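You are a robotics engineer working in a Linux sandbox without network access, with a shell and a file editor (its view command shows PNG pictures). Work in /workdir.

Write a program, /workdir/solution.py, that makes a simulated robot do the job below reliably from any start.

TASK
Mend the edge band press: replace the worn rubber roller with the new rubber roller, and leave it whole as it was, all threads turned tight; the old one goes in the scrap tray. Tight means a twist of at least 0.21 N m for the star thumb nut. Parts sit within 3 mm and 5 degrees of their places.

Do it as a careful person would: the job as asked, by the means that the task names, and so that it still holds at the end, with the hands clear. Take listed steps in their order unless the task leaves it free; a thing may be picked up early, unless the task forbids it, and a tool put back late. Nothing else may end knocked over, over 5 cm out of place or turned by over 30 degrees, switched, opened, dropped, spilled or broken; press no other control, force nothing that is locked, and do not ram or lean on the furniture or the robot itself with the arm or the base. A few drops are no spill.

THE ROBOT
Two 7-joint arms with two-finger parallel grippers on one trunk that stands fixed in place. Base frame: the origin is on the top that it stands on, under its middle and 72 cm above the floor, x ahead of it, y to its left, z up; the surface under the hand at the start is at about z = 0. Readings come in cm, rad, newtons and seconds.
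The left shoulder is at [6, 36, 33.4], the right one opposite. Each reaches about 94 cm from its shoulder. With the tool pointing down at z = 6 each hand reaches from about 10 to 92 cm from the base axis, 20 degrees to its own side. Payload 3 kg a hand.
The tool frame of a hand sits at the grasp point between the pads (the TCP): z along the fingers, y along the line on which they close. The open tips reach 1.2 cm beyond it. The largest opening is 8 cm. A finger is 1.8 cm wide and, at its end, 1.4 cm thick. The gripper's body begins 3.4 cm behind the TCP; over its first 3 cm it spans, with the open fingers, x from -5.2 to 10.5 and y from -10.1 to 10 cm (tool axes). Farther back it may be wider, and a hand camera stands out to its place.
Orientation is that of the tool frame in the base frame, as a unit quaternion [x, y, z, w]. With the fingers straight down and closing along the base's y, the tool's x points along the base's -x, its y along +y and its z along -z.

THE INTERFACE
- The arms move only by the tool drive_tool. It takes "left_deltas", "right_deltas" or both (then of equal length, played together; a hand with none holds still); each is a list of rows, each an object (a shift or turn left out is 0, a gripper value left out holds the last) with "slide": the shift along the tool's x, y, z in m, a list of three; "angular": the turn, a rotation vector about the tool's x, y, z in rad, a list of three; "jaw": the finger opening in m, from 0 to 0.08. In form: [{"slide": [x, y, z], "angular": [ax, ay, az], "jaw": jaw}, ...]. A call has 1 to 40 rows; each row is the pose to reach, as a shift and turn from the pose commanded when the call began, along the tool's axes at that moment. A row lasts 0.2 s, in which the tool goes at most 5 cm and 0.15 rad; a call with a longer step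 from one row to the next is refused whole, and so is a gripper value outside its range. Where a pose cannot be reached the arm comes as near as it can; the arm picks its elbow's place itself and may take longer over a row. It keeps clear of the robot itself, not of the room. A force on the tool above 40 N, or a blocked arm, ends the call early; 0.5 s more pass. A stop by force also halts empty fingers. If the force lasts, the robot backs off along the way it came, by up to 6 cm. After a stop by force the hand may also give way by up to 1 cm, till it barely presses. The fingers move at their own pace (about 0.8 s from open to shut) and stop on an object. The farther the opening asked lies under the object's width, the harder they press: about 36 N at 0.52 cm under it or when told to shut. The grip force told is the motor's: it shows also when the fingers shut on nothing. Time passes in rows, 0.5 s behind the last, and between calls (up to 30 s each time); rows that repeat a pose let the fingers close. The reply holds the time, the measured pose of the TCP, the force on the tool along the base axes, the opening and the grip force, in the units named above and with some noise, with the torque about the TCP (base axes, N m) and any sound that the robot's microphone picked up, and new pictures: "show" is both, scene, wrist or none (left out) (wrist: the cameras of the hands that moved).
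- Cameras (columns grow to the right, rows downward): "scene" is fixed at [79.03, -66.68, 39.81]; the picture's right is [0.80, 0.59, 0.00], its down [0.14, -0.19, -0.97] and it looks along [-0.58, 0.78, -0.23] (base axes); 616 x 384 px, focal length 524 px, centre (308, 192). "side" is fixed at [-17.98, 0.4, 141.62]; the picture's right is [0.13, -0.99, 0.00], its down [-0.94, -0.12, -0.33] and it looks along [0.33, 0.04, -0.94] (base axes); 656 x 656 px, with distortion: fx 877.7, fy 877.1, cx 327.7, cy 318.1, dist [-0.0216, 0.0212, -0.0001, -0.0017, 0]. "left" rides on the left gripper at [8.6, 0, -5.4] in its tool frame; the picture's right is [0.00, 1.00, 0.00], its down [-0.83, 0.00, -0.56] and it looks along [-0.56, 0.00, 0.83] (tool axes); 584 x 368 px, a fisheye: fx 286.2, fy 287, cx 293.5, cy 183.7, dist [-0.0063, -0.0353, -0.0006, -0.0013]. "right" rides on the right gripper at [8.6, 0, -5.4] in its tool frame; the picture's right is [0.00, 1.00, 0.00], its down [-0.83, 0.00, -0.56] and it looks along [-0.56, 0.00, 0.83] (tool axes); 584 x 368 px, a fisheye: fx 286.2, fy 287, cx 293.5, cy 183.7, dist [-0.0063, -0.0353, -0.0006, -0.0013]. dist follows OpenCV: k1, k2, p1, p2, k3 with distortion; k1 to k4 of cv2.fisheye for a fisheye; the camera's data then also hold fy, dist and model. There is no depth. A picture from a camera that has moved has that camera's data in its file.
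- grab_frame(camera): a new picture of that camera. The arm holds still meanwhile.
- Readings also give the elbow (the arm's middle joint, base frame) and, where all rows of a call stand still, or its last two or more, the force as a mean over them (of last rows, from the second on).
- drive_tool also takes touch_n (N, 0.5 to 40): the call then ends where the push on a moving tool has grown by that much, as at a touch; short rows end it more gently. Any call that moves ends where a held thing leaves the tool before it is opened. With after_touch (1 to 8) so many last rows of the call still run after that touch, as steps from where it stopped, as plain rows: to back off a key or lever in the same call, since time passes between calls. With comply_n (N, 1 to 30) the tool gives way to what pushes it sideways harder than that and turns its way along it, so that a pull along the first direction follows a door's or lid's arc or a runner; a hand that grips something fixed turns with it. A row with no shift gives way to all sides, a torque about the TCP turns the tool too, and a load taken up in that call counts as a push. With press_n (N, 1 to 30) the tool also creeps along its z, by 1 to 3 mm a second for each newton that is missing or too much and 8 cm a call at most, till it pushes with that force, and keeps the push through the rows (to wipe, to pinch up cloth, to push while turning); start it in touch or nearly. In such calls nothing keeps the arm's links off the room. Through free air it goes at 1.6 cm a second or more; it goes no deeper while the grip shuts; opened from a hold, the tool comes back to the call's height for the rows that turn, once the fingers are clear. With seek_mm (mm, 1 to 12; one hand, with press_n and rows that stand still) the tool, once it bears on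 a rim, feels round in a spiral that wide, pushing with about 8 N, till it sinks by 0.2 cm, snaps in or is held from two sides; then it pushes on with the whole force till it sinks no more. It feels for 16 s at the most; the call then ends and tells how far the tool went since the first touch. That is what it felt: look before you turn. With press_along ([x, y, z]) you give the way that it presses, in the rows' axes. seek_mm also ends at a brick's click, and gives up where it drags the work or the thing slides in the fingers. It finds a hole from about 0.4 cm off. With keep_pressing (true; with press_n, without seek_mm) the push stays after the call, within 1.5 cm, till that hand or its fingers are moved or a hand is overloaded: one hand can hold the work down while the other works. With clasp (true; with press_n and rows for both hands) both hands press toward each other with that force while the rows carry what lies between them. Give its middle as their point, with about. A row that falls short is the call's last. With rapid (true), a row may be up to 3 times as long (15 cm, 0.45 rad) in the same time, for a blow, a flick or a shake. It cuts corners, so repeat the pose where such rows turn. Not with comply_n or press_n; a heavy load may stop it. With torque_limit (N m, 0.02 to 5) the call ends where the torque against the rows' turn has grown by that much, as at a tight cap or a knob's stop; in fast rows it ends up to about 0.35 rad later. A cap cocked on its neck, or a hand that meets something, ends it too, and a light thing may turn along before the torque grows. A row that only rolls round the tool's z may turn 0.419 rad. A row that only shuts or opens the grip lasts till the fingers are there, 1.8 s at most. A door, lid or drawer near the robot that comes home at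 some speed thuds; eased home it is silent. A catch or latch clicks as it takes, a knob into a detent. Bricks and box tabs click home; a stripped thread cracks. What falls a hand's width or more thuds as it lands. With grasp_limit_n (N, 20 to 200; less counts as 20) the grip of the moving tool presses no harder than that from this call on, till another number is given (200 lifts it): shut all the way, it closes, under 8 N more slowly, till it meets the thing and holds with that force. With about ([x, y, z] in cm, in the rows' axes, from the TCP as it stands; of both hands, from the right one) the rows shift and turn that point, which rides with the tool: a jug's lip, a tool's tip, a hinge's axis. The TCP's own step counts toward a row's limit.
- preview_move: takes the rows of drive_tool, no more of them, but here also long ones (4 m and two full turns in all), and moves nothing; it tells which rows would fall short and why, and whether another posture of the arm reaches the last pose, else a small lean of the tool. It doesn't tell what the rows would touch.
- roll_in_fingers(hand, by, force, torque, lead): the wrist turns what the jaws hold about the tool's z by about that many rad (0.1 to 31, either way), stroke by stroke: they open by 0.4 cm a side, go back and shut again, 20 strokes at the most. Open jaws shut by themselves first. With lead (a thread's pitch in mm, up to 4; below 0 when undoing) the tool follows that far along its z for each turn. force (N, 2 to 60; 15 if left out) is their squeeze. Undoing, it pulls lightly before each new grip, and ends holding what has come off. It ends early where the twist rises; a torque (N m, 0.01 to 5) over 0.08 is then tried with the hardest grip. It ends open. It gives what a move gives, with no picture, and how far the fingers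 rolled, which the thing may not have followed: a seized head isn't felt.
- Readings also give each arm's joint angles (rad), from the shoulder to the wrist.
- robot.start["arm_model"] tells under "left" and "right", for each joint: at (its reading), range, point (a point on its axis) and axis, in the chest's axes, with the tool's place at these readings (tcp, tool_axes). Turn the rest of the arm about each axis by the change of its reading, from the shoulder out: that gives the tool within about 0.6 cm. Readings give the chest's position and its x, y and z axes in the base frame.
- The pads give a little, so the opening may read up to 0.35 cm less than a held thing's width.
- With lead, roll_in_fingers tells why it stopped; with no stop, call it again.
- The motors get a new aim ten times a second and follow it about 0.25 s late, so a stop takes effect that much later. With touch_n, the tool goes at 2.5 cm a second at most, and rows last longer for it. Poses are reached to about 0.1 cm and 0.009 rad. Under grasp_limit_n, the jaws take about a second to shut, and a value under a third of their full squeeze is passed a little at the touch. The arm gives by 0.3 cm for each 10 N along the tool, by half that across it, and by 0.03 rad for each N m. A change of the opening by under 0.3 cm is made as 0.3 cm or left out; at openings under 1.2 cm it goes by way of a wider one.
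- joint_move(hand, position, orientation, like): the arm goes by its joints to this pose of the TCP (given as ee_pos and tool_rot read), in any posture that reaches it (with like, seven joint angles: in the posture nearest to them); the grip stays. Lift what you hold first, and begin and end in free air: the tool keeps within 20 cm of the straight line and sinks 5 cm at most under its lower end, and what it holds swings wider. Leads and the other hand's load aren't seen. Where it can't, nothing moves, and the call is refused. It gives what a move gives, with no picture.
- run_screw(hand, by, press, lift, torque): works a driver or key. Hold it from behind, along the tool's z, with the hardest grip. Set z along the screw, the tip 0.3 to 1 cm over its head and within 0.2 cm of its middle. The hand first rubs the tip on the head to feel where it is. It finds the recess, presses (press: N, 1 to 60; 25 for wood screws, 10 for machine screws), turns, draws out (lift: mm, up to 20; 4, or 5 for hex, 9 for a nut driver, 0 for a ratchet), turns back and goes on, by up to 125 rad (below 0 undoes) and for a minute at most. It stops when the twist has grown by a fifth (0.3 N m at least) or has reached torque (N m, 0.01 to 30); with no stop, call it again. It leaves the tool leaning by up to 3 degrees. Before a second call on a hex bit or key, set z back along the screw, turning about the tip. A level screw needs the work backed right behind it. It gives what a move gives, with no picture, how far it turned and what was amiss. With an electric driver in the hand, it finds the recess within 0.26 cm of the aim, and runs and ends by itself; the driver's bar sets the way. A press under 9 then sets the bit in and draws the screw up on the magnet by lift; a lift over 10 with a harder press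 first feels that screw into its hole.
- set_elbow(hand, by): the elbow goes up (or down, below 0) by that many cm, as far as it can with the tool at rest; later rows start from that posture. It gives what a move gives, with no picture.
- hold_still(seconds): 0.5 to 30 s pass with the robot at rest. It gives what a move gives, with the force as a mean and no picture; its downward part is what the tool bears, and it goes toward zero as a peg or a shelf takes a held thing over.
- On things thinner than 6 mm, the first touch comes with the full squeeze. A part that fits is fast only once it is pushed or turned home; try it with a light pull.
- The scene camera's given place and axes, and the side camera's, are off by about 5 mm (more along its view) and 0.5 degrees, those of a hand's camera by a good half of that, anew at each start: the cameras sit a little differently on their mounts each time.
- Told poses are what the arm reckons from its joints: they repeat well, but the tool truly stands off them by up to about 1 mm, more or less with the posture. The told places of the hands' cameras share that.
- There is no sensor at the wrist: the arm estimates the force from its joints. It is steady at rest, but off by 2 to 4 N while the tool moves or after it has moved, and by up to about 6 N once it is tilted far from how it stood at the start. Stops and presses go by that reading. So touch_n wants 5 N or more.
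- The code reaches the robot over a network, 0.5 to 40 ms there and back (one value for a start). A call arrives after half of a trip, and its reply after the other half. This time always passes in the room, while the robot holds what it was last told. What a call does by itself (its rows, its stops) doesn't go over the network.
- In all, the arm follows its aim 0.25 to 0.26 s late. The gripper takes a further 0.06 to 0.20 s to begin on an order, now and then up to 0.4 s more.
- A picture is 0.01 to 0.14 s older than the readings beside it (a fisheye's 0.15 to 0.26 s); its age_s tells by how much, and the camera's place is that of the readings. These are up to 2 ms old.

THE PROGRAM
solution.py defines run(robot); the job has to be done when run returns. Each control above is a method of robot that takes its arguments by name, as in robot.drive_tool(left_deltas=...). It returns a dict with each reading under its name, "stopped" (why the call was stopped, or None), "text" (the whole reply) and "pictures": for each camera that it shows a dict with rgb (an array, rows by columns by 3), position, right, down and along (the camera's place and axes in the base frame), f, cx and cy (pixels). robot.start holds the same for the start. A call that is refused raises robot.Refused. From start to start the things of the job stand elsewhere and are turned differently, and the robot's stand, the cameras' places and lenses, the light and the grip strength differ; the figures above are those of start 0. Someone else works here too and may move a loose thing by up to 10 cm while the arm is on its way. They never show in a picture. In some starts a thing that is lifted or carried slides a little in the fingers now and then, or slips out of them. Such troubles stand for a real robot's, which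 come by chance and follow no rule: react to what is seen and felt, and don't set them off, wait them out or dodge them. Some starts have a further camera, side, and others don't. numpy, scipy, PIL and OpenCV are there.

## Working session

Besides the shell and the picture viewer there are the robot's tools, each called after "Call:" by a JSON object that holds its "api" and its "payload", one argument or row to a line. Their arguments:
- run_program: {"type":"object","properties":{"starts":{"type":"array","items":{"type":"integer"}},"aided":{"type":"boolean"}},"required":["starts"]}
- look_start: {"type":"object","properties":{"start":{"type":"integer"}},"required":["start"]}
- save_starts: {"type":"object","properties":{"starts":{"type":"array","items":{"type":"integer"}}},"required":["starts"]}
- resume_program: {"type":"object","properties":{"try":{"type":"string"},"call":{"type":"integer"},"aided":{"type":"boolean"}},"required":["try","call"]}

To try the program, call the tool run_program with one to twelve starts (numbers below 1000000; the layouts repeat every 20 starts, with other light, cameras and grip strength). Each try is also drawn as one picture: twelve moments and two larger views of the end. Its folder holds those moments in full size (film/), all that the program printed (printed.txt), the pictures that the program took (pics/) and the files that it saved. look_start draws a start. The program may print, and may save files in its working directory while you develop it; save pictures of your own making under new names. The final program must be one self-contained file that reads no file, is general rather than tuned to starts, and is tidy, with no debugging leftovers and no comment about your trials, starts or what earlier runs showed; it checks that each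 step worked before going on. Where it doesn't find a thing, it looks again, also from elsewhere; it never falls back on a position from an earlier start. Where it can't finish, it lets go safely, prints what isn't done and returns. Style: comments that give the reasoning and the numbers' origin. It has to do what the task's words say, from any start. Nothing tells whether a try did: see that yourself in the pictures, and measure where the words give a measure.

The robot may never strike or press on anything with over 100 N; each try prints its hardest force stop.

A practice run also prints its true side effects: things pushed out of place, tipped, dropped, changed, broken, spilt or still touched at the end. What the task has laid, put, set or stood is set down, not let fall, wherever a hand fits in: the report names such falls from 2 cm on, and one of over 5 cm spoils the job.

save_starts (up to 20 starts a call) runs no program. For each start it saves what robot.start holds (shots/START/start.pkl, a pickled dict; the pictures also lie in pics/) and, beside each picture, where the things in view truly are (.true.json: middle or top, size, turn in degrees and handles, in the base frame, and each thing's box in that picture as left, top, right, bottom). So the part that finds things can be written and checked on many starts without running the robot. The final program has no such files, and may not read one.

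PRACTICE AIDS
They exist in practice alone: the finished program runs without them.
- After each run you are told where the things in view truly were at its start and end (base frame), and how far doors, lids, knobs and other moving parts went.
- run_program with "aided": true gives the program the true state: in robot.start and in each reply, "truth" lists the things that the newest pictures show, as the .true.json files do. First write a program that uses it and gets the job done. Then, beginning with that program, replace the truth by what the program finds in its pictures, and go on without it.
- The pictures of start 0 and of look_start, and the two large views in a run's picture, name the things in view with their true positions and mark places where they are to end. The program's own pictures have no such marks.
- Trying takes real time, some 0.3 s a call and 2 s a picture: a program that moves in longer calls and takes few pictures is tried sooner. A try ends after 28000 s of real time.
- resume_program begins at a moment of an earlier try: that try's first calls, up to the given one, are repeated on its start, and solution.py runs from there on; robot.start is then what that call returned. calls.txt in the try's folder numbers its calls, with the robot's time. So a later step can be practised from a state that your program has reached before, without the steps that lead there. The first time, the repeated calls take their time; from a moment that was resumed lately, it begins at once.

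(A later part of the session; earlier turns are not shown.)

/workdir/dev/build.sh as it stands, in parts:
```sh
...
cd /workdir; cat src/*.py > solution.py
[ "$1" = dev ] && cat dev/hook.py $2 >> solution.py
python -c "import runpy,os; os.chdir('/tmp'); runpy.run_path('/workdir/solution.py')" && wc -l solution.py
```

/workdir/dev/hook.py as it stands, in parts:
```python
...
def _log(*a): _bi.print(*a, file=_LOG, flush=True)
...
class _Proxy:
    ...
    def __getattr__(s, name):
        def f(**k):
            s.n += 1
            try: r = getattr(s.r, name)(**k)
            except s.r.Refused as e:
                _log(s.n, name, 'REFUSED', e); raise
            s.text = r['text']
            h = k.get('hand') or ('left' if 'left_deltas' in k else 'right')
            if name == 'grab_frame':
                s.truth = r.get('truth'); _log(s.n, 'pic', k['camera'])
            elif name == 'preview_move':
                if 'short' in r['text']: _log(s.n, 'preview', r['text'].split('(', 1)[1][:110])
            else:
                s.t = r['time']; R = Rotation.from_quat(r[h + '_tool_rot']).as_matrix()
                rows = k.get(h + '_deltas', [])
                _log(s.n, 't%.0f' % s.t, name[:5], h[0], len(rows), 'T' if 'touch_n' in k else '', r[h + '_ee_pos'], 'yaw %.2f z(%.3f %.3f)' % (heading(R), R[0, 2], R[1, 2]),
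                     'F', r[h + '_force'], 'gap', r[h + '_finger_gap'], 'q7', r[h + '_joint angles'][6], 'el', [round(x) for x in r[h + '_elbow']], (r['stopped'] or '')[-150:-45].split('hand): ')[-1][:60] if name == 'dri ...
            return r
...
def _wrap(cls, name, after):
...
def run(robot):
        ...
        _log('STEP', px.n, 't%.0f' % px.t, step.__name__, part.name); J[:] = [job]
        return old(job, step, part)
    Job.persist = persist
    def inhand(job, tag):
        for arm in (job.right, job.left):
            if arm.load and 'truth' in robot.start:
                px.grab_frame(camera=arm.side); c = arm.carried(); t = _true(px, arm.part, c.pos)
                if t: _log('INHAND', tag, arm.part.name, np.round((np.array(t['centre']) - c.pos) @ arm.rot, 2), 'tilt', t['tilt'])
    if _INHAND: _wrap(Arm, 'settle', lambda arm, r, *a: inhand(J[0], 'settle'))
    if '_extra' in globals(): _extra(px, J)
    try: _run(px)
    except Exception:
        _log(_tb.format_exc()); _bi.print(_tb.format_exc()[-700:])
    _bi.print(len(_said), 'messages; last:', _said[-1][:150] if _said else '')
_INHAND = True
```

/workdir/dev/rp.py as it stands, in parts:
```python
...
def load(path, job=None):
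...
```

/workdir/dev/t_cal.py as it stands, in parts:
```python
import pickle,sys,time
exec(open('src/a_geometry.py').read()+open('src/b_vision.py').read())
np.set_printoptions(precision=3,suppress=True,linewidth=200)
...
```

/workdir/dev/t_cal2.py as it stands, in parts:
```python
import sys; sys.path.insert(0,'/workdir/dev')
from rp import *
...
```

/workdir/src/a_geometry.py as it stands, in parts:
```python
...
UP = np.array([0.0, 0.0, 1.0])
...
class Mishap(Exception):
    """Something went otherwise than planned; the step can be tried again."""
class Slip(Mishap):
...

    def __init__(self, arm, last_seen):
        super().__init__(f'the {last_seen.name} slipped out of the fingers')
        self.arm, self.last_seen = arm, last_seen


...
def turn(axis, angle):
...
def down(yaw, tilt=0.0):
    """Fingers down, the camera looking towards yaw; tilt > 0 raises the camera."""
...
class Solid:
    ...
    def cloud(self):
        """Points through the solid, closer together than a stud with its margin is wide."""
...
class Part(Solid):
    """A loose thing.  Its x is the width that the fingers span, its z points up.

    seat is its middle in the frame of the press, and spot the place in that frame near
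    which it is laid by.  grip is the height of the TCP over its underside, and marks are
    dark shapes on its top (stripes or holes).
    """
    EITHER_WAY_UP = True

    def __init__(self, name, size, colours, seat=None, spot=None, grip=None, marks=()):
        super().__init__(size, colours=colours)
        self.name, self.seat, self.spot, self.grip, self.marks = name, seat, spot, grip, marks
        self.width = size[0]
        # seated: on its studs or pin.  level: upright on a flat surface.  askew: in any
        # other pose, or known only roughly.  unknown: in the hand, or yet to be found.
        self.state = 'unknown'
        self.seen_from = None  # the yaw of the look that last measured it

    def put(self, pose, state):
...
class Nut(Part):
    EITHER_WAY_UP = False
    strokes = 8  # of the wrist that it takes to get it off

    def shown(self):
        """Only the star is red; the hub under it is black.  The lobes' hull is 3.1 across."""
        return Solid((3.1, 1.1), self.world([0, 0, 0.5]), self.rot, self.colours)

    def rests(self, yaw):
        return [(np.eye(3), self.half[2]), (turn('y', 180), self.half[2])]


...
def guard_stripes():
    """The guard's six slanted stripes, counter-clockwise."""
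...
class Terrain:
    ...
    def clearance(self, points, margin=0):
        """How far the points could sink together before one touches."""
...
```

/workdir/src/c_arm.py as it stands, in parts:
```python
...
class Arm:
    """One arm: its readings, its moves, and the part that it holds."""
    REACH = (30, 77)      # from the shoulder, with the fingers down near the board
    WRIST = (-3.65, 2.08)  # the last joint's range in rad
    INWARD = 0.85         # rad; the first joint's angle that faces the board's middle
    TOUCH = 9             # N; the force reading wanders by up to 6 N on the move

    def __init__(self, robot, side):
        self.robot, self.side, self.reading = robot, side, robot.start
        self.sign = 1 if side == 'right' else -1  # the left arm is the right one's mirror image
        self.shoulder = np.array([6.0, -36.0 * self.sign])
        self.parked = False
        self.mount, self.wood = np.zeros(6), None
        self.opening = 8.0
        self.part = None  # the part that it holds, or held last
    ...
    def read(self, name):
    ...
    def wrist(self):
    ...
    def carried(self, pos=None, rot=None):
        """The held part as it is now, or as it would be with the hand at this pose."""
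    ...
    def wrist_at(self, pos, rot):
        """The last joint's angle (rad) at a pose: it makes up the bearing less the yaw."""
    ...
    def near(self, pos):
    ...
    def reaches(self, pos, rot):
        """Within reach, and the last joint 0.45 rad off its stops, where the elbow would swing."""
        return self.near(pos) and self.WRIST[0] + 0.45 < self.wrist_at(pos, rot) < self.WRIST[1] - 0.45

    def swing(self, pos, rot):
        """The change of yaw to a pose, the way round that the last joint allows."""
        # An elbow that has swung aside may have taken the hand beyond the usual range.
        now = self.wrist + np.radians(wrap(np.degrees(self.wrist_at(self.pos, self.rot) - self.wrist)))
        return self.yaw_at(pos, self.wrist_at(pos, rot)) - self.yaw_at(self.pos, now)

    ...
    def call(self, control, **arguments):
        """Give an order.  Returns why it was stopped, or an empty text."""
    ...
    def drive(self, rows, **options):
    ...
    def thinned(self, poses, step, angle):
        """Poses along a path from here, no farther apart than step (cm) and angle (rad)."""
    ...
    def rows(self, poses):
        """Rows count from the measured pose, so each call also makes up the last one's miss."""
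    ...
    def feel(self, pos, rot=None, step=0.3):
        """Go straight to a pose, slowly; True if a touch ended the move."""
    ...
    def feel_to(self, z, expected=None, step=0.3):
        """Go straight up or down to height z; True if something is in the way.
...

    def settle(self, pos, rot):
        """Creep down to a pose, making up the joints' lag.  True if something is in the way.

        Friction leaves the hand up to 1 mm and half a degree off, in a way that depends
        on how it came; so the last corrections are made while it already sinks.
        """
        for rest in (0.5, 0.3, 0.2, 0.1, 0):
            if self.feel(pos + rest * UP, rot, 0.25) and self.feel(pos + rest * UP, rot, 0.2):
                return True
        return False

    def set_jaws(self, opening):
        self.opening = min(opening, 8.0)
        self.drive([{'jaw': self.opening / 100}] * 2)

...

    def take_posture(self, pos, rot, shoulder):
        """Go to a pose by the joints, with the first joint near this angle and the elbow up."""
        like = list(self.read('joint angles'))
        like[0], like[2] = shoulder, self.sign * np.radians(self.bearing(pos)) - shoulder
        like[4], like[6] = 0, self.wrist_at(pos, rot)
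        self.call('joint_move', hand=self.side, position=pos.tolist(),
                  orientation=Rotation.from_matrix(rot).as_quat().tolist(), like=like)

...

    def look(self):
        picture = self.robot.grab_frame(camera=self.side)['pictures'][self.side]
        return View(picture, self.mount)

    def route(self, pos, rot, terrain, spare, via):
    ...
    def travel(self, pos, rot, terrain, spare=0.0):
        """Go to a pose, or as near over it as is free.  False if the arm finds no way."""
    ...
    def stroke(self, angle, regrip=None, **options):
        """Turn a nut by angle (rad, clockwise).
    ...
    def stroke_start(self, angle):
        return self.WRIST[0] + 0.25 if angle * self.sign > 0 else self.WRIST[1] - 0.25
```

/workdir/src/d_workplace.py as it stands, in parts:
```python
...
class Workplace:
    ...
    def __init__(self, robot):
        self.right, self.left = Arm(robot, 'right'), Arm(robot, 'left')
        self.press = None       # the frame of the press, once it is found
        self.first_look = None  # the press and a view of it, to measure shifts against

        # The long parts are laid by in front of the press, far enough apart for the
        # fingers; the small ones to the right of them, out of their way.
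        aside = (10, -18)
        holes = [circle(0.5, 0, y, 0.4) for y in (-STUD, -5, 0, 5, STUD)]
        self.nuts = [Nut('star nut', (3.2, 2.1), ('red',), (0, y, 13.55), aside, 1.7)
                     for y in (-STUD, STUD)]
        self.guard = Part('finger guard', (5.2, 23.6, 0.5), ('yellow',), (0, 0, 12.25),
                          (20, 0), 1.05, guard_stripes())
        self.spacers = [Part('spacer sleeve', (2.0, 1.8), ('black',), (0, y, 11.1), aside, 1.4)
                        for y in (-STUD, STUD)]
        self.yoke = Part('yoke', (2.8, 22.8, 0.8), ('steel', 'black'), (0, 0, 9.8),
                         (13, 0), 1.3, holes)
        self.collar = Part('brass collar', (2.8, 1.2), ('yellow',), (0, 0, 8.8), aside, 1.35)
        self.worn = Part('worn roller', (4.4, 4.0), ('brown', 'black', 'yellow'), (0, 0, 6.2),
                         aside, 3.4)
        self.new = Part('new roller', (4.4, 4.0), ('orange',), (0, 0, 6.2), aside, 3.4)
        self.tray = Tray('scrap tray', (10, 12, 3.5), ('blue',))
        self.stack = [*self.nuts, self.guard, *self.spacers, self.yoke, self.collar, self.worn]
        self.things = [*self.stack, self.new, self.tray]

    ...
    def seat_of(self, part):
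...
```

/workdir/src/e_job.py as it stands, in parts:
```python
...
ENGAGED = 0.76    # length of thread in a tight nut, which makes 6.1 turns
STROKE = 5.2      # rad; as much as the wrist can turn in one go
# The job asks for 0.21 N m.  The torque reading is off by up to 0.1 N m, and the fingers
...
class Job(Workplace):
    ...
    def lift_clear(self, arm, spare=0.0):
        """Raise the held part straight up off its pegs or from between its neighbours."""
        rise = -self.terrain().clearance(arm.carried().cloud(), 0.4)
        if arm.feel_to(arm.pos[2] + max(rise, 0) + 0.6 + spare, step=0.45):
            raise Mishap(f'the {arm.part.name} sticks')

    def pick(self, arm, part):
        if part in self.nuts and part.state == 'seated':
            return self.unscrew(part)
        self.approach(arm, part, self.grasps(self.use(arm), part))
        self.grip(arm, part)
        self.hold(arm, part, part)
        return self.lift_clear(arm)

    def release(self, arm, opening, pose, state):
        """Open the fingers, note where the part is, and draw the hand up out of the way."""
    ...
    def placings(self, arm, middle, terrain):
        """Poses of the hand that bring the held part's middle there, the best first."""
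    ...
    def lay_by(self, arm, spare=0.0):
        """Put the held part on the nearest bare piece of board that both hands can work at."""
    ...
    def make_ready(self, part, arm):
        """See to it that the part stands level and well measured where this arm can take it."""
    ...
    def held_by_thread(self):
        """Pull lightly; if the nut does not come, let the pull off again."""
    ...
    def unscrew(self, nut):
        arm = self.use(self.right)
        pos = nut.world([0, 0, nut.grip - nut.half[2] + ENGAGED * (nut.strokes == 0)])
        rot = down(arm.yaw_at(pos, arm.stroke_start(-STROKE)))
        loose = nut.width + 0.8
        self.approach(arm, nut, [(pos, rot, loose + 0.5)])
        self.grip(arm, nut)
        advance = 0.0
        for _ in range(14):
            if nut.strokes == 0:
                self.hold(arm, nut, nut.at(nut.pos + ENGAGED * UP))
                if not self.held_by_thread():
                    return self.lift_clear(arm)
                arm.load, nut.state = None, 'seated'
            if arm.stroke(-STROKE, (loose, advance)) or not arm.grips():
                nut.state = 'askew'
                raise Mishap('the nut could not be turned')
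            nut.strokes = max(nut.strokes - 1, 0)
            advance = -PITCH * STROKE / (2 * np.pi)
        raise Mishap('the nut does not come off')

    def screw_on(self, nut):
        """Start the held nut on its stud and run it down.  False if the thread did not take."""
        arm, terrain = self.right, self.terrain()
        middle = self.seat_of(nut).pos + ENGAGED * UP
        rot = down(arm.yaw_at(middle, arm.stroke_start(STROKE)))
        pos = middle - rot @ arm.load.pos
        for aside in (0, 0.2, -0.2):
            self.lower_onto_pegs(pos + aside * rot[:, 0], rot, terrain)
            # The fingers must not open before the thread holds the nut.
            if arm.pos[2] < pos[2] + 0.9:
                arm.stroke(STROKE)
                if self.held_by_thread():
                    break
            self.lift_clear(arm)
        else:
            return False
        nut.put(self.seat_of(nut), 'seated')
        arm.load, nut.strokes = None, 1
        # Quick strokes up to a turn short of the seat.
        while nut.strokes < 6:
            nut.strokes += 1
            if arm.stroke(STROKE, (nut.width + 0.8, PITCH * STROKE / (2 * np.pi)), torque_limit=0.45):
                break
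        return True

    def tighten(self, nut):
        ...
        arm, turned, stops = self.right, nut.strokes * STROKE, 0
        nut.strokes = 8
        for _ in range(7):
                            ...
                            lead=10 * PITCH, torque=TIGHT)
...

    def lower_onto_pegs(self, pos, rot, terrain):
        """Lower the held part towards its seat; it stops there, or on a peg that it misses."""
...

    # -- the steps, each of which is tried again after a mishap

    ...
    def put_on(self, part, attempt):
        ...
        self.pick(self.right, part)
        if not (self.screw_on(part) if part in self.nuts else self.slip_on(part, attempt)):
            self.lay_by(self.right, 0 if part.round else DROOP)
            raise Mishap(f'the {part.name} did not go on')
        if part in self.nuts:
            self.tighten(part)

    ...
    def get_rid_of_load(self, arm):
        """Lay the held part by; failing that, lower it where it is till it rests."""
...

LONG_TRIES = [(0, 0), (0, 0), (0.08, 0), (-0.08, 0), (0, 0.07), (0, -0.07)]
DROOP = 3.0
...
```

```bash
cd /workdir && cat > dev/ed.py <<'EOF'
def sub(f,a,b):
    s=open(f).read(); assert s.count(a)==1,(f,a,s.count(a)); open(f,'w').write(s.replace(a,b))
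def cut(f,a,b,new):
    s=open(f).read(); assert s.count(a)==1,(f,a,s.count(a)); i=s.index(a); j=s.index(b,i) if b else len(s); open(f,'w').write(s[:i]+new+s[j:])
G,V,A,W,J,H=['/workdir/'+x for x in ('src/a_geometry.py','src/b_vision.py','src/c_arm.py','src/d_workplace.py','src/e_job.py','dev/hook.py')]
EOF
python - <<'EOF'
import sys; sys.path.insert(0,'/workdir/dev')
from ed import *
cut(A,"    REACH = (30","    def __init__",'''    REACH = (30, 77)     # from the shoulder, with the fingers down near the board
    WRIST = (-3.2, 1.5)  # rad; nearer to the last joint's stops the elbow swings aside
    TOUCH = 9            # N; the force reading wanders by up to 6 N on the move

''')
cut(A,'        """Within reach, and the last',"    def swing",'''        return self.near(pos) and self.WRIST[0] <= self.wrist_at(pos, rot) <= self.WRIST[1] + 0.01

''')
sub(A,"self.near(pos) and self.WRIST[0] <= self.wrist_at(pos, rot) <= self.WRIST[1] + 0.01","self.near(pos) and self.WRIST[0] < self.wrist_at(pos, rot) < self.WRIST[1] + 0.1")
sub(A,"return self.WRIST[0] + 0.25 if angle * self.sign > 0 else self.WRIST[1] - 0.25","return self.WRIST[0] if angle * self.sign > 0 else self.WRIST[1]")
cut(A,"    def settle(self","    def set_jaws",'''    def rock_down(self, pos, rot):
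        """Sink 3 mm from a pose while sweeping 2 mm to all sides of it.

        That brings each hole of a long part over its peg before the part tilts much:
        with one end caught it turns in the fingers under 2 N, which is too little to feel.
        """
        corners = [(0, 0), (0, 1), (0, -1), (0.6, -1), (0.6, 1), (-0.6, 1), (-0.6, -1),
                   (0, -1), (0, 1), (0, -0.6), (0, 0)]
        depths = np.linspace(0, 0.3, len(corners))
        path = [(pos + rot @ (0.2 * x, 0.2 * y, depth), rot) for (x, y), depth in zip(corners, depths)]
        self.drive(self.rows(self.thinned(path, 0.08, 0.05)[:40]))

    def seek(self):
        """Let the arm's own spiral search find the peg that the held part rests on."""
        self.drive([{}] * 2, press_n=self.TOUCH, seek_mm=4)

''')
cut(A,"    def take_posture","    def look(self",'''    def take_posture(self, pos, rot, joints=None):
        """Go to a pose by the joints; unless told otherwise, with the elbow straight up."""
        if joints is None:
            joints = list(self.read('joint angles'))
            joints[::2] = self.sign * np.radians(self.bearing(pos)), 0, 0, self.wrist_at(pos, rot)
        self.call('joint_move', hand=self.side, position=pos.tolist(),
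                  orientation=Rotation.from_matrix(rot).as_quat().tolist(), like=list(joints))

    def unwind(self):
        """Turning nuts swings the elbow aside bit by bit, and a tilt may flip the wrist."""
        bearing = np.radians(self.bearing(self.pos))
        aside = (self.read('elbow')[:2] - self.shoulder) @ (-np.sin(bearing), np.cos(bearing))
        if abs(aside) > 5 or abs(self.read('joint angles')[4]) > 1:
            self.take_posture(self.pos, self.rot)

    def high_pose(self, bearing):
        return np.r_[self.shoulder, 54] + 50 * turn('z', bearing)[:, 0], down(bearing)

    def park(self, terrain):
        """Make room for the other arm, straight ahead: there are shelves to the right.

        The shoulder is wide along its second axis, so the joints (worked out from the
        arm's model) turn its narrow side to the board.
        """
        if not self.parked:
            if not self.travel(*self.high_pose(0), terrain):
                self.take_posture(np.r_[self.pos[:2], 40], self.rot)
            self.take_posture(*self.high_pose(0), (0.7, -0.21, -0.61, 1.72, -0.12, 1.59, 0.1))
            self.parked = True

    def unpark(self):
        if self.parked:
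            self.take_posture(*self.high_pose(45 * self.sign))
            self.parked = False

''')
sub(A,"""    def look(self):
""","""    def look(self):
        # The picture is up to 0.26 s older than the pose told with it.
        self.call('hold_still', seconds=0.5)
""")
sub(G,"    strokes = 8  # of the wrist that it takes to get it off","    STROKES = 9\n    strokes = STROKES  # of the wrist that it takes to get it off")
sub(G,'''dark shapes on its top (stripes or holes).
''','''dark shapes on its top (stripes or holes).  ledges are the heights over its seat at
    which a long part meets the tip or the shoulder of a peg.
''')
sub(G,"grip=None, marks=()):","grip=None, marks=(), ledges=()):")
sub(G,"        self.width = size[0]\n","        self.width, self.ledges = size[0], ledges\n")
sub(W,"1.05, guard_stripes())","1.05, guard_stripes(), (1.8,))")
sub(W,"(13, 0), 1.3, holes)","(13, 0), 1.3, holes, (4.4, 2.6, 1.1))")
sub(J,"STROKE = 5.2 ","STROKE = 4.7 ")
sub(J,"nut.strokes = 8","nut.strokes = nut.STROKES")
sub(J,"while nut.strokes < 6:","while nut.strokes < 7:")
sub(J,"for _ in range(14):","for _ in range(nut.STROKES + 6):")
cut(J,"        rise = -self.terrain().clearance(arm.carried().cloud(), 0.4)","    def pick",'''        rise = -self.terrain().clearance(arm.carried().cloud(), 0.4)
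        height, rot = arm.pos[2] + max(rise, 0) + 0.6 + spare, arm.rot
        for tilt in (6, -6, 9, -9):
            start = arm.pos
            if not arm.feel_to(height, step=0.45):
                return
            # A tilted part wedges on its peg, the more so the harder it is pulled.  It comes
            # free when its low end is raised; which end that is, trying shows.
            arm.feel(arm.pos - 0.1 * UP)
            arm.feel(arm.pos + 0.8 * UP * (not arm.load.round), rot @ turn('y', tilt), 0.15)
        raise Mishap(f'the {arm.part.name} sticks')

''')
sub(J,"            start = arm.pos\n            if not arm.feel_to(height","            if not arm.feel_to(height")
cut(J,"        for aside in (0, 0.2, -0.2):","        nut.put(self.seat_of(nut), 'seated')",'''        self.lower_onto_pegs(pos, rot, terrain, 0.25)
        # The fingers must not open before the thread holds the nut.
        for _ in range(2):
            arm.stroke(STROKE)
            if self.held_by_thread():
                break
            self.lift_clear(arm)
            self.lower_onto_pegs(pos, rot, terrain, -0.1)
        else:
            return False
''')
cut(J,"    def lower_onto_pegs","    # -- the steps",'''    def lower_onto_pegs(self, pos, rot, terrain, slack):
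        """Lower the held part to its seat.  False if it stays more than slack above that."""
        arm = self.right
        if not arm.travel(pos, rot, terrain):
            raise Mishap(f'the hand finds no way to the seat of the {arm.part.name}')
        for ledge in arm.load.ledges:
            arm.feel(pos + (ledge + 0.1) * UP, rot)
            arm.rock_down(pos + (ledge - 0.1) * UP, rot)
        arm.feel(np.r_[pos[:2], arm.pos[2] - 0.3], rot)
        arm.feel_to(pos[2] - 0.4, pos[2])
        for _ in range(4):
            if arm.pos[2] < pos[2] + slack:
                return True
            before = arm.pos[2]
            arm.seek()
            if arm.pos[2] > before - 0.15:
                break
        return arm.pos[2] < pos[2] + slack

    def slip_on(self, part):
        """Put the held part on its pegs.  False if it will not go down."""
        arm, terrain = self.right, self.terrain()
        seat = self.seat_of(part)
        options = self.placings(arm, seat.pos, terrain)
        if not options:
            raise Mishap(f'there is no room for the hand at the seat of the {part.name}')
        _, pos, rot, opening = options[0]
        # The lowest place at which a part can catch leaves its middle 0.7 above its seat.
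        if not self.lower_onto_pegs(pos, rot, terrain, 0.55):
            return False
        self.release(arm, opening, seat, 'seated')
        return True

''')
cut(J,"        if not (self.screw_on(part)","        if part in self.nuts:\n            self.tighten",'''        if not (self.screw_on(part) if part in self.nuts else self.slip_on(part)):
            raise Mishap(f'the {part.name} did not go on')
''')
sub(J,'''            self.lift_clear(arm)
            self.lay_by(arm, 1.5)
''','''            # A long part may have turned in the fingers, so that one end hangs low.
            droop = 0 if arm.load.round else 2.0
            self.lift_clear(arm, droop)
            self.lay_by(arm, droop)
''')
cut(J,"LONG_TRIES = [","def run","")
sub(H,"if _INHAND: _wrap(Arm, 'settle', lambda arm, r, *a: inhand(J[0], 'settle'))","""_wrap(Job, 'lower_onto_pegs', lambda job, r, pos, *a: _log('LOWER', job.right.part.name, r, np.round(job.right.pos - pos, 2)))
    _wrap(Arm, 'seek', lambda arm, r: _log('SEEK', arm.pos))
    job_inhand[:] = [inhand]""")
sub(H,"_INHAND = True","job_inhand = []")
sub(H,"'q7', r[h + '_joint angles'][6],","'q', r[h + '_joint angles'][::6],")
sub(H,"            elif name == 'preview_move':","            elif name == 'hold_still': pass\n            elif name == 'preview_move':")
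EOF
cat > dev/exp_rock.py <<'EOF'

_put_on = Job.put_on
def put_on(self, part, attempt):
    _put_on(self, part, attempt)
    if part is not self.yoke or getattr(self, '_done', 0): return
    self._done = 1; arm = self.right
    for x, y, a in [(0.12, 0, 0), (0, 0.12, 0.3), (-0.1, -0.1, -0.3), (0, -0.12, 0.5), (0, 0.1, 1.3), (0, 0.1, -1.3)]:
        self.make_ready(part, arm); self.pick(arm, part); terrain = self.terrain(); seat = self.seat_of(part)
        _, pos, rot, opening = self.placings(arm, seat.pos, terrain)[0]
        _log('TEST', x, y, a)
        ledges = arm.load.ledges
        if abs(a) > 1: arm.load.ledges = ()
        ok = self.lower_onto_pegs(pos + rot @ (x, y, 0), turn('z', a) @ rot, terrain, 0.55)
        job_inhand[0](self, 'low')
        if ok: self.release(arm, opening, seat, 'seated')
        else: self.get_rid_of_load(arm); _log('RID', part.state)
    if part.state != 'seated': _put_on(self, part, attempt)
Job.put_on = put_on
EOF
dev/build.sh dev dev/exp_rock.py
```

```text
1693 solution.py
```

Call:
{"api": "run_program", "payload": {
  "starts": [0,1,13,17],
  "aided": true
}}

```text
start 0: the program ran to its end; ended at 1430 s after 729 calls; force stops 5, the hardest at 40 N; side effects: none; picture: runs/016_start0/film.png
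truly, at the start (base frame, cm): steel roller middle [22.9, 13.0, 6.8], turned -90.0 degrees; steel roller middle [22.9, 3.0, 6.8], turned -90.0 degrees; new rubber roller middle [15.7, -11.3, 3.8], turned 124.0 degrees; brass collar middle [22.9, 8.0, 8.8], turned -90.0 degrees; roller yoke middle [22.9, 8.0, 9.8], turned -90.0 degrees; spacer sleeve middle [22.9, 17.8, 11.1], turned -90.0 degrees; spacer sleeve middle [22.9, -1.8, 11.1], turned -90.0 degrees; finger guard middle [22.9, 8.0, 12.3], turned -90.0 degrees; star thumb nut middle [22.9, 17.8, 13.6], turned -90.0 degrees; star thumb nut middle [22.9, -1.8, 13.6], turned -90.0 degrees; worn rubber roller middle [22.9, 8.0, 6.2], turned -90.0 degrees; scrap top [23.9, -24.0, 2.2], turned -90.0 degrees; lid middle [76.0, 6.0, 23.6], turned 70.0 degrees; press leaflet middle [59.4, 30.5, 13.3], turned -90.0 degrees; hinge leaflet middle [59.4, -14.5, 13.3], turned -90.0 degrees; white spirit bottle middle [76.0, 6.0, 12.2], turned 70.0 degrees
truly, at the end (base frame, cm): steel roller middle [23.0, 13.0, 6.8], turned -90.0 degrees; steel roller middle [23.0, 3.0, 6.8], turned -90.0 degrees; new rubber roller middle [23.0, 8.0, 6.2], turned 105.0 degrees; brass collar middle [23.0, 8.0, 8.8], turned -100.0 degrees; roller yoke middle [23.0, 8.0, 9.8], turned -90.0 degrees; spacer sleeve middle [23.0, 17.8, 11.1], turned -100.0 degrees; spacer sleeve middle [23.0, -1.8, 11.1], turned -49.0 degrees; finger guard middle [23.0, 8.0, 12.3], turned -90.0 degrees; star thumb nut middle [23.0, 17.8, 13.6], turned 138.0 degrees; star thumb nut middle [23.0, -1.8, 13.6], turned -104.0 degrees; worn rubber roller middle [24.1, -23.9, 4.2], turned -90.0 degrees; scrap top [24.0, -24.1, 2.2], turned -90.0 degrees
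truly, parts that move: clamp screw turns from 0 (shut) to 1080 (open) degrees: 0 at the start, 0 to 0 on the way, 0 at the end
3 messages; last: The press is mended, and the worn roller is in the scrap tray.

start 1: the program ran to its end; ended at 944 s after 518 calls; force stops 0; side effects: none; picture: runs/016_start1/film.png
truly, at the start (base frame, cm): steel roller middle [22.9, 23.0, 6.8], turned -90.0 degrees; steel roller middle [22.9, 13.0, 6.8], turned -90.0 degrees; new rubber roller middle [19.9, -1.0, 3.8], turned -90.0 degrees; brass collar middle [22.9, 18.0, 8.8], turned -90.0 degrees; roller yoke middle [22.9, 18.0, 9.8], turned -90.0 degrees; spacer sleeve middle [22.9, 27.8, 11.1], turned -90.0 degrees; spacer sleeve middle [22.9, 8.2, 11.1], turned -90.0 degrees; finger guard middle [22.9, 18.0, 12.3], turned -90.0 degrees; star thumb nut middle [22.9, 27.8, 13.6], turned -90.0 degrees; star thumb nut middle [22.9, 8.2, 13.6], turned -90.0 degrees; worn rubber roller middle [22.9, 18.0, 6.2], turned -90.0 degrees; scrap top [23.9, -14.0, 2.2], turned -90.0 degrees; lid middle [76.0, 16.0, 23.6], turned 70.0 degrees; hinge leaflet middle [59.4, -4.5, 13.3], turned -90.0 degrees; white spirit bottle middle [76.0, 16.0, 12.2], turned 70.0 degrees; press leaflet middle [59.4, 40.5, 13.3], turned -90.0 degrees
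truly, at the end (base frame, cm): steel roller middle [22.9, 23.0, 6.8], turned -90.0 degrees; steel roller middle [22.9, 13.0, 6.8], turned -90.0 degrees; new rubber roller middle [22.9, 18.0, 6.2], turned -70.0 degrees; brass collar middle [22.8, 18.0, 8.8], turned 89.0 degrees; roller yoke middle [22.9, 18.1, 9.8], turned -90.0 degrees; spacer sleeve middle [42.0, 2.2, 2.7], turned -50.0 degrees; spacer sleeve middle [37.4, -5.9, 2.7], turned -60.0 degrees; finger guard middle [42.9, 18.1, 2.1], turned -90.0 degrees; star thumb nut middle [32.9, -6.1, 2.9], turned 120.0 degrees; star thumb nut middle [38.5, -1.0, 2.9], turned 96.0 degrees; worn rubber roller middle [24.0, -14.3, 4.2], turned -70.0 degrees; scrap top [23.9, -14.0, 2.2], turned -90.0 degrees; lid middle [76.0, 16.0, 23.6], turned 70.0 degrees
1 messages; last: Stopped, as the yoke is not to be found.  Not done: yoke put on, spacer sleeve put on, spacer sleeve put on, finger guard put on, star nut put on, sta

start 13: the program ran to its end; ended at 1448 s after 790 calls; force stops 1, the hardest at 40 N; side effects: none; picture: runs/016_start13/film.png
truly, at the start (base frame, cm): steel roller middle [27.9, 28.0, 6.8], turned -90.0 degrees; steel roller middle [27.9, 18.0, 6.8], turned -90.0 degrees; new rubber roller middle [37.1, 18.8, 3.8], turned -66.0 degrees; brass collar middle [27.9, 23.0, 8.8], turned -90.0 degrees; roller yoke middle [27.9, 23.0, 9.8], turned -90.0 degrees; spacer sleeve middle [27.9, 32.8, 11.1], turned -90.0 degrees; spacer sleeve middle [27.9, 13.2, 11.1], turned -90.0 degrees; finger guard middle [27.9, 23.0, 12.3], turned -90.0 degrees; star thumb nut middle [27.9, 32.8, 13.6], turned -90.0 degrees; star thumb nut middle [27.9, 13.2, 13.6], turned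 -90.0 degrees; worn rubber roller middle [27.9, 23.0, 6.2], turned -90.0 degrees; scrap top [28.9, -9.0, 2.2], turned -90.0 degrees; hinge leaflet middle [64.4, 0.5, 13.3], turned -90.0 degrees; press leaflet middle [64.4, 45.5, 13.3], turned -90.0 degrees; lid middle [81.0, 21.0, 23.6], turned 70.0 degrees; scrap tray middle [28.9, -9.0, 3.6], turned -90.0 degrees
truly, at the end (base frame, cm): steel roller middle [27.9, 28.0, 6.8], turned -90.0 degrees; steel roller middle [27.9, 18.0, 6.8], turned -90.0 degrees; new rubber roller middle [27.9, 23.0, 6.2], turned -96.0 degrees; brass collar middle [28.0, 23.0, 8.8], turned -90.0 degrees; roller yoke middle [27.9, 23.0, 9.8], turned -90.0 degrees; spacer sleeve middle [27.9, 32.8, 11.1], turned -90.0 degrees; spacer sleeve middle [28.0, 13.2, 11.1], turned -51.0 degrees; finger guard middle [28.0, 23.0, 12.3], turned -90.0 degrees; star thumb nut middle [27.9, 32.8, 13.6], turned -159.0 degrees; star thumb nut middle [28.0, 13.2, 13.6], turned -137.0 degrees; worn rubber roller middle [29.0, -9.0, 4.2], turned -121.0 degrees; scrap top [29.0, -9.0, 2.2], turned -90.0 degrees; lid middle [81.0, 21.0, 23.6], turned 70.0 degrees
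7 messages; last: The press is mended, and the worn roller is in the scrap tray.

start 17: the program ran to its end; ended at 1410 s after 724 calls; force stops 2, the hardest at 40 N; side effects: none; picture: runs/016_start17/film.png
truly, at the start (base frame, cm): steel roller middle [27.9, 8.0, 6.8], turned -90.0 degrees; steel roller middle [27.9, -2.0, 6.8], turned -90.0 degrees; new rubber roller middle [34.1, -18.3, 3.8], turned -110.0 degrees; brass collar middle [27.9, 3.0, 8.8], turned -90.0 degrees; roller yoke middle [27.9, 3.0, 9.8], turned -90.0 degrees; finger guard middle [27.9, 3.0, 12.3], turned -90.0 degrees; star thumb nut middle [27.9, 12.8, 13.6], turned -90.0 degrees; star thumb nut middle [27.9, -6.8, 13.6], turned -90.0 degrees; worn rubber roller middle [27.9, 3.0, 6.2], turned -90.0 degrees; scrap top [21.1, -22.6, 2.2], turned 146.0 degrees; press leaflet middle [64.4, 25.5, 13.3], turned -90.0 degrees; hinge leaflet middle [64.4, -19.5, 13.3], turned -90.0 degrees; lid middle [81.0, 1.0, 23.6], turned 70.0 degrees
truly, at the end (base frame, cm): steel roller middle [28.0, 8.0, 6.8], turned -90.0 degrees; steel roller middle [28.0, -2.0, 6.8], turned -90.0 degrees; new rubber roller middle [28.0, 2.9, 6.2], turned -124.0 degrees; roller yoke middle [28.0, 3.0, 9.8], turned -90.0 degrees; spacer sleeve middle [27.9, -6.9, 11.1], turned -80.0 degrees; finger guard middle [28.0, 2.9, 12.3], turned -90.0 degrees; star thumb nut middle [28.0, 12.8, 13.6], turned -100.0 degrees; star thumb nut middle [28.0, -6.8, 13.6], turned -96.0 degrees; worn rubber roller middle [21.2, -22.9, 4.2], turned -170.0 degrees; scrap top [21.2, -22.7, 2.2], turned 146.0 degrees
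4 messages; last: The press is mended, and the worn roller is in the scrap tray.
```

```bash
cd /workdir; ls; wc -l src/*.py dev/*.py; ls runs | tail -20; grep -E "^(TEST|LOWER|SEEK|INHAND|RID|SAY|TEXT|NOVIEW)" runs/016_start0/log.txt | cut -c1-150 | head -80
```

```text
dev
pics
runs
shots
solution.py
src
start0
tools_truth.py
   327 src/a_geometry.py
   253 src/b_vision.py
   274 src/c_arm.py
   313 src/d_workplace.py
   431 src/e_job.py
    36 dev/base0.py
    58 dev/base1.py
    31 dev/col.py
     5 dev/ed.py
    20 dev/exp_guard.py
    18 dev/exp_rock.py
    30 dev/exp_seek.py
    18 dev/fk.py
    77 dev/hook.py
    15 dev/hv.py
    16 dev/mont.py
     8 dev/pk.py
    29 dev/rp.py
    15 dev/t_cal.py
    14 dev/t_cal2.py
    32 dev/t_geo.py
    18 dev/v0.py
  2038 total
009_start7
010_start1
011_start3
012_start0
013_start0
013_start1
013_start10
013_start13
013_start17
013_start2
013_start6
013_start7
014_start1
014_start13
014_start7
015_start1
016_start0
016_start1
016_start13
016_start17
LOWER new roller True [-0.06 -0.02  0.02]
LOWER brass collar True [-0.03  0.1  -0.02]
LOWER yoke True [-0.04  0.    0.03]
TEST 0.12 0 0
LOWER yoke True [-0.02  0.01 -0.06]
INHAND low yoke [-0.12 -0.01  0.  ] tilt 0
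TEST 0 0.12 0.3
LOWER yoke True [-0.02 -0.01  0.01]
INHAND low yoke [-0.02 -0.03  0.01] tilt 0
TEST -0.1 -0.1 -0.3
SEEK [22.95  8.05 12.86]
SEEK [22.98  8.13 10.29]
LOWER yoke True [-0.13  0.18 -0.41]
INHAND low yoke [ 0.15 -0.02 -0.37] tilt 0
TEST 0 -0.12 0.5
SEEK [22.96  7.96 10.29]
LOWER yoke True [-0.17  0.07 -0.41]
INHAND low yoke [ 0.   -0.03 -0.36] tilt 1
TEST 0 0.1 1.3
SEEK [22.71  7.82 14.16]
SEEK [22.7   7.69 13.54]
SEEK [22.7   7.72 13.46]
LOWER yoke False [-0.21 -0.12  2.75]
INHAND low yoke [ 0.01  0.   -0.05] tilt 9
RID askew
SAY Trying again, as the yoke sticks.
SAY While recovering: the yoke slipped out of the fingers.
LOWER yoke True [-0.03 -0.    0.01]
LOWER spacer sleeve True [0.07 0.08 0.02]
SEEK [23.08 -1.71 11.52]
LOWER spacer sleeve True [-0.02  0.16 -0.1 ]
LOWER finger guard True [-0.06  0.04  0.01]
SEEK [23.01 17.91 14.97]
LOWER star nut True [-0.04  0.19  0.01]
SEEK [23.05 -1.7  14.96]
LOWER star nut True [-0.05  0.16  0.03]
SAY The press is mended, and the worn roller is in the scrap tray.
```

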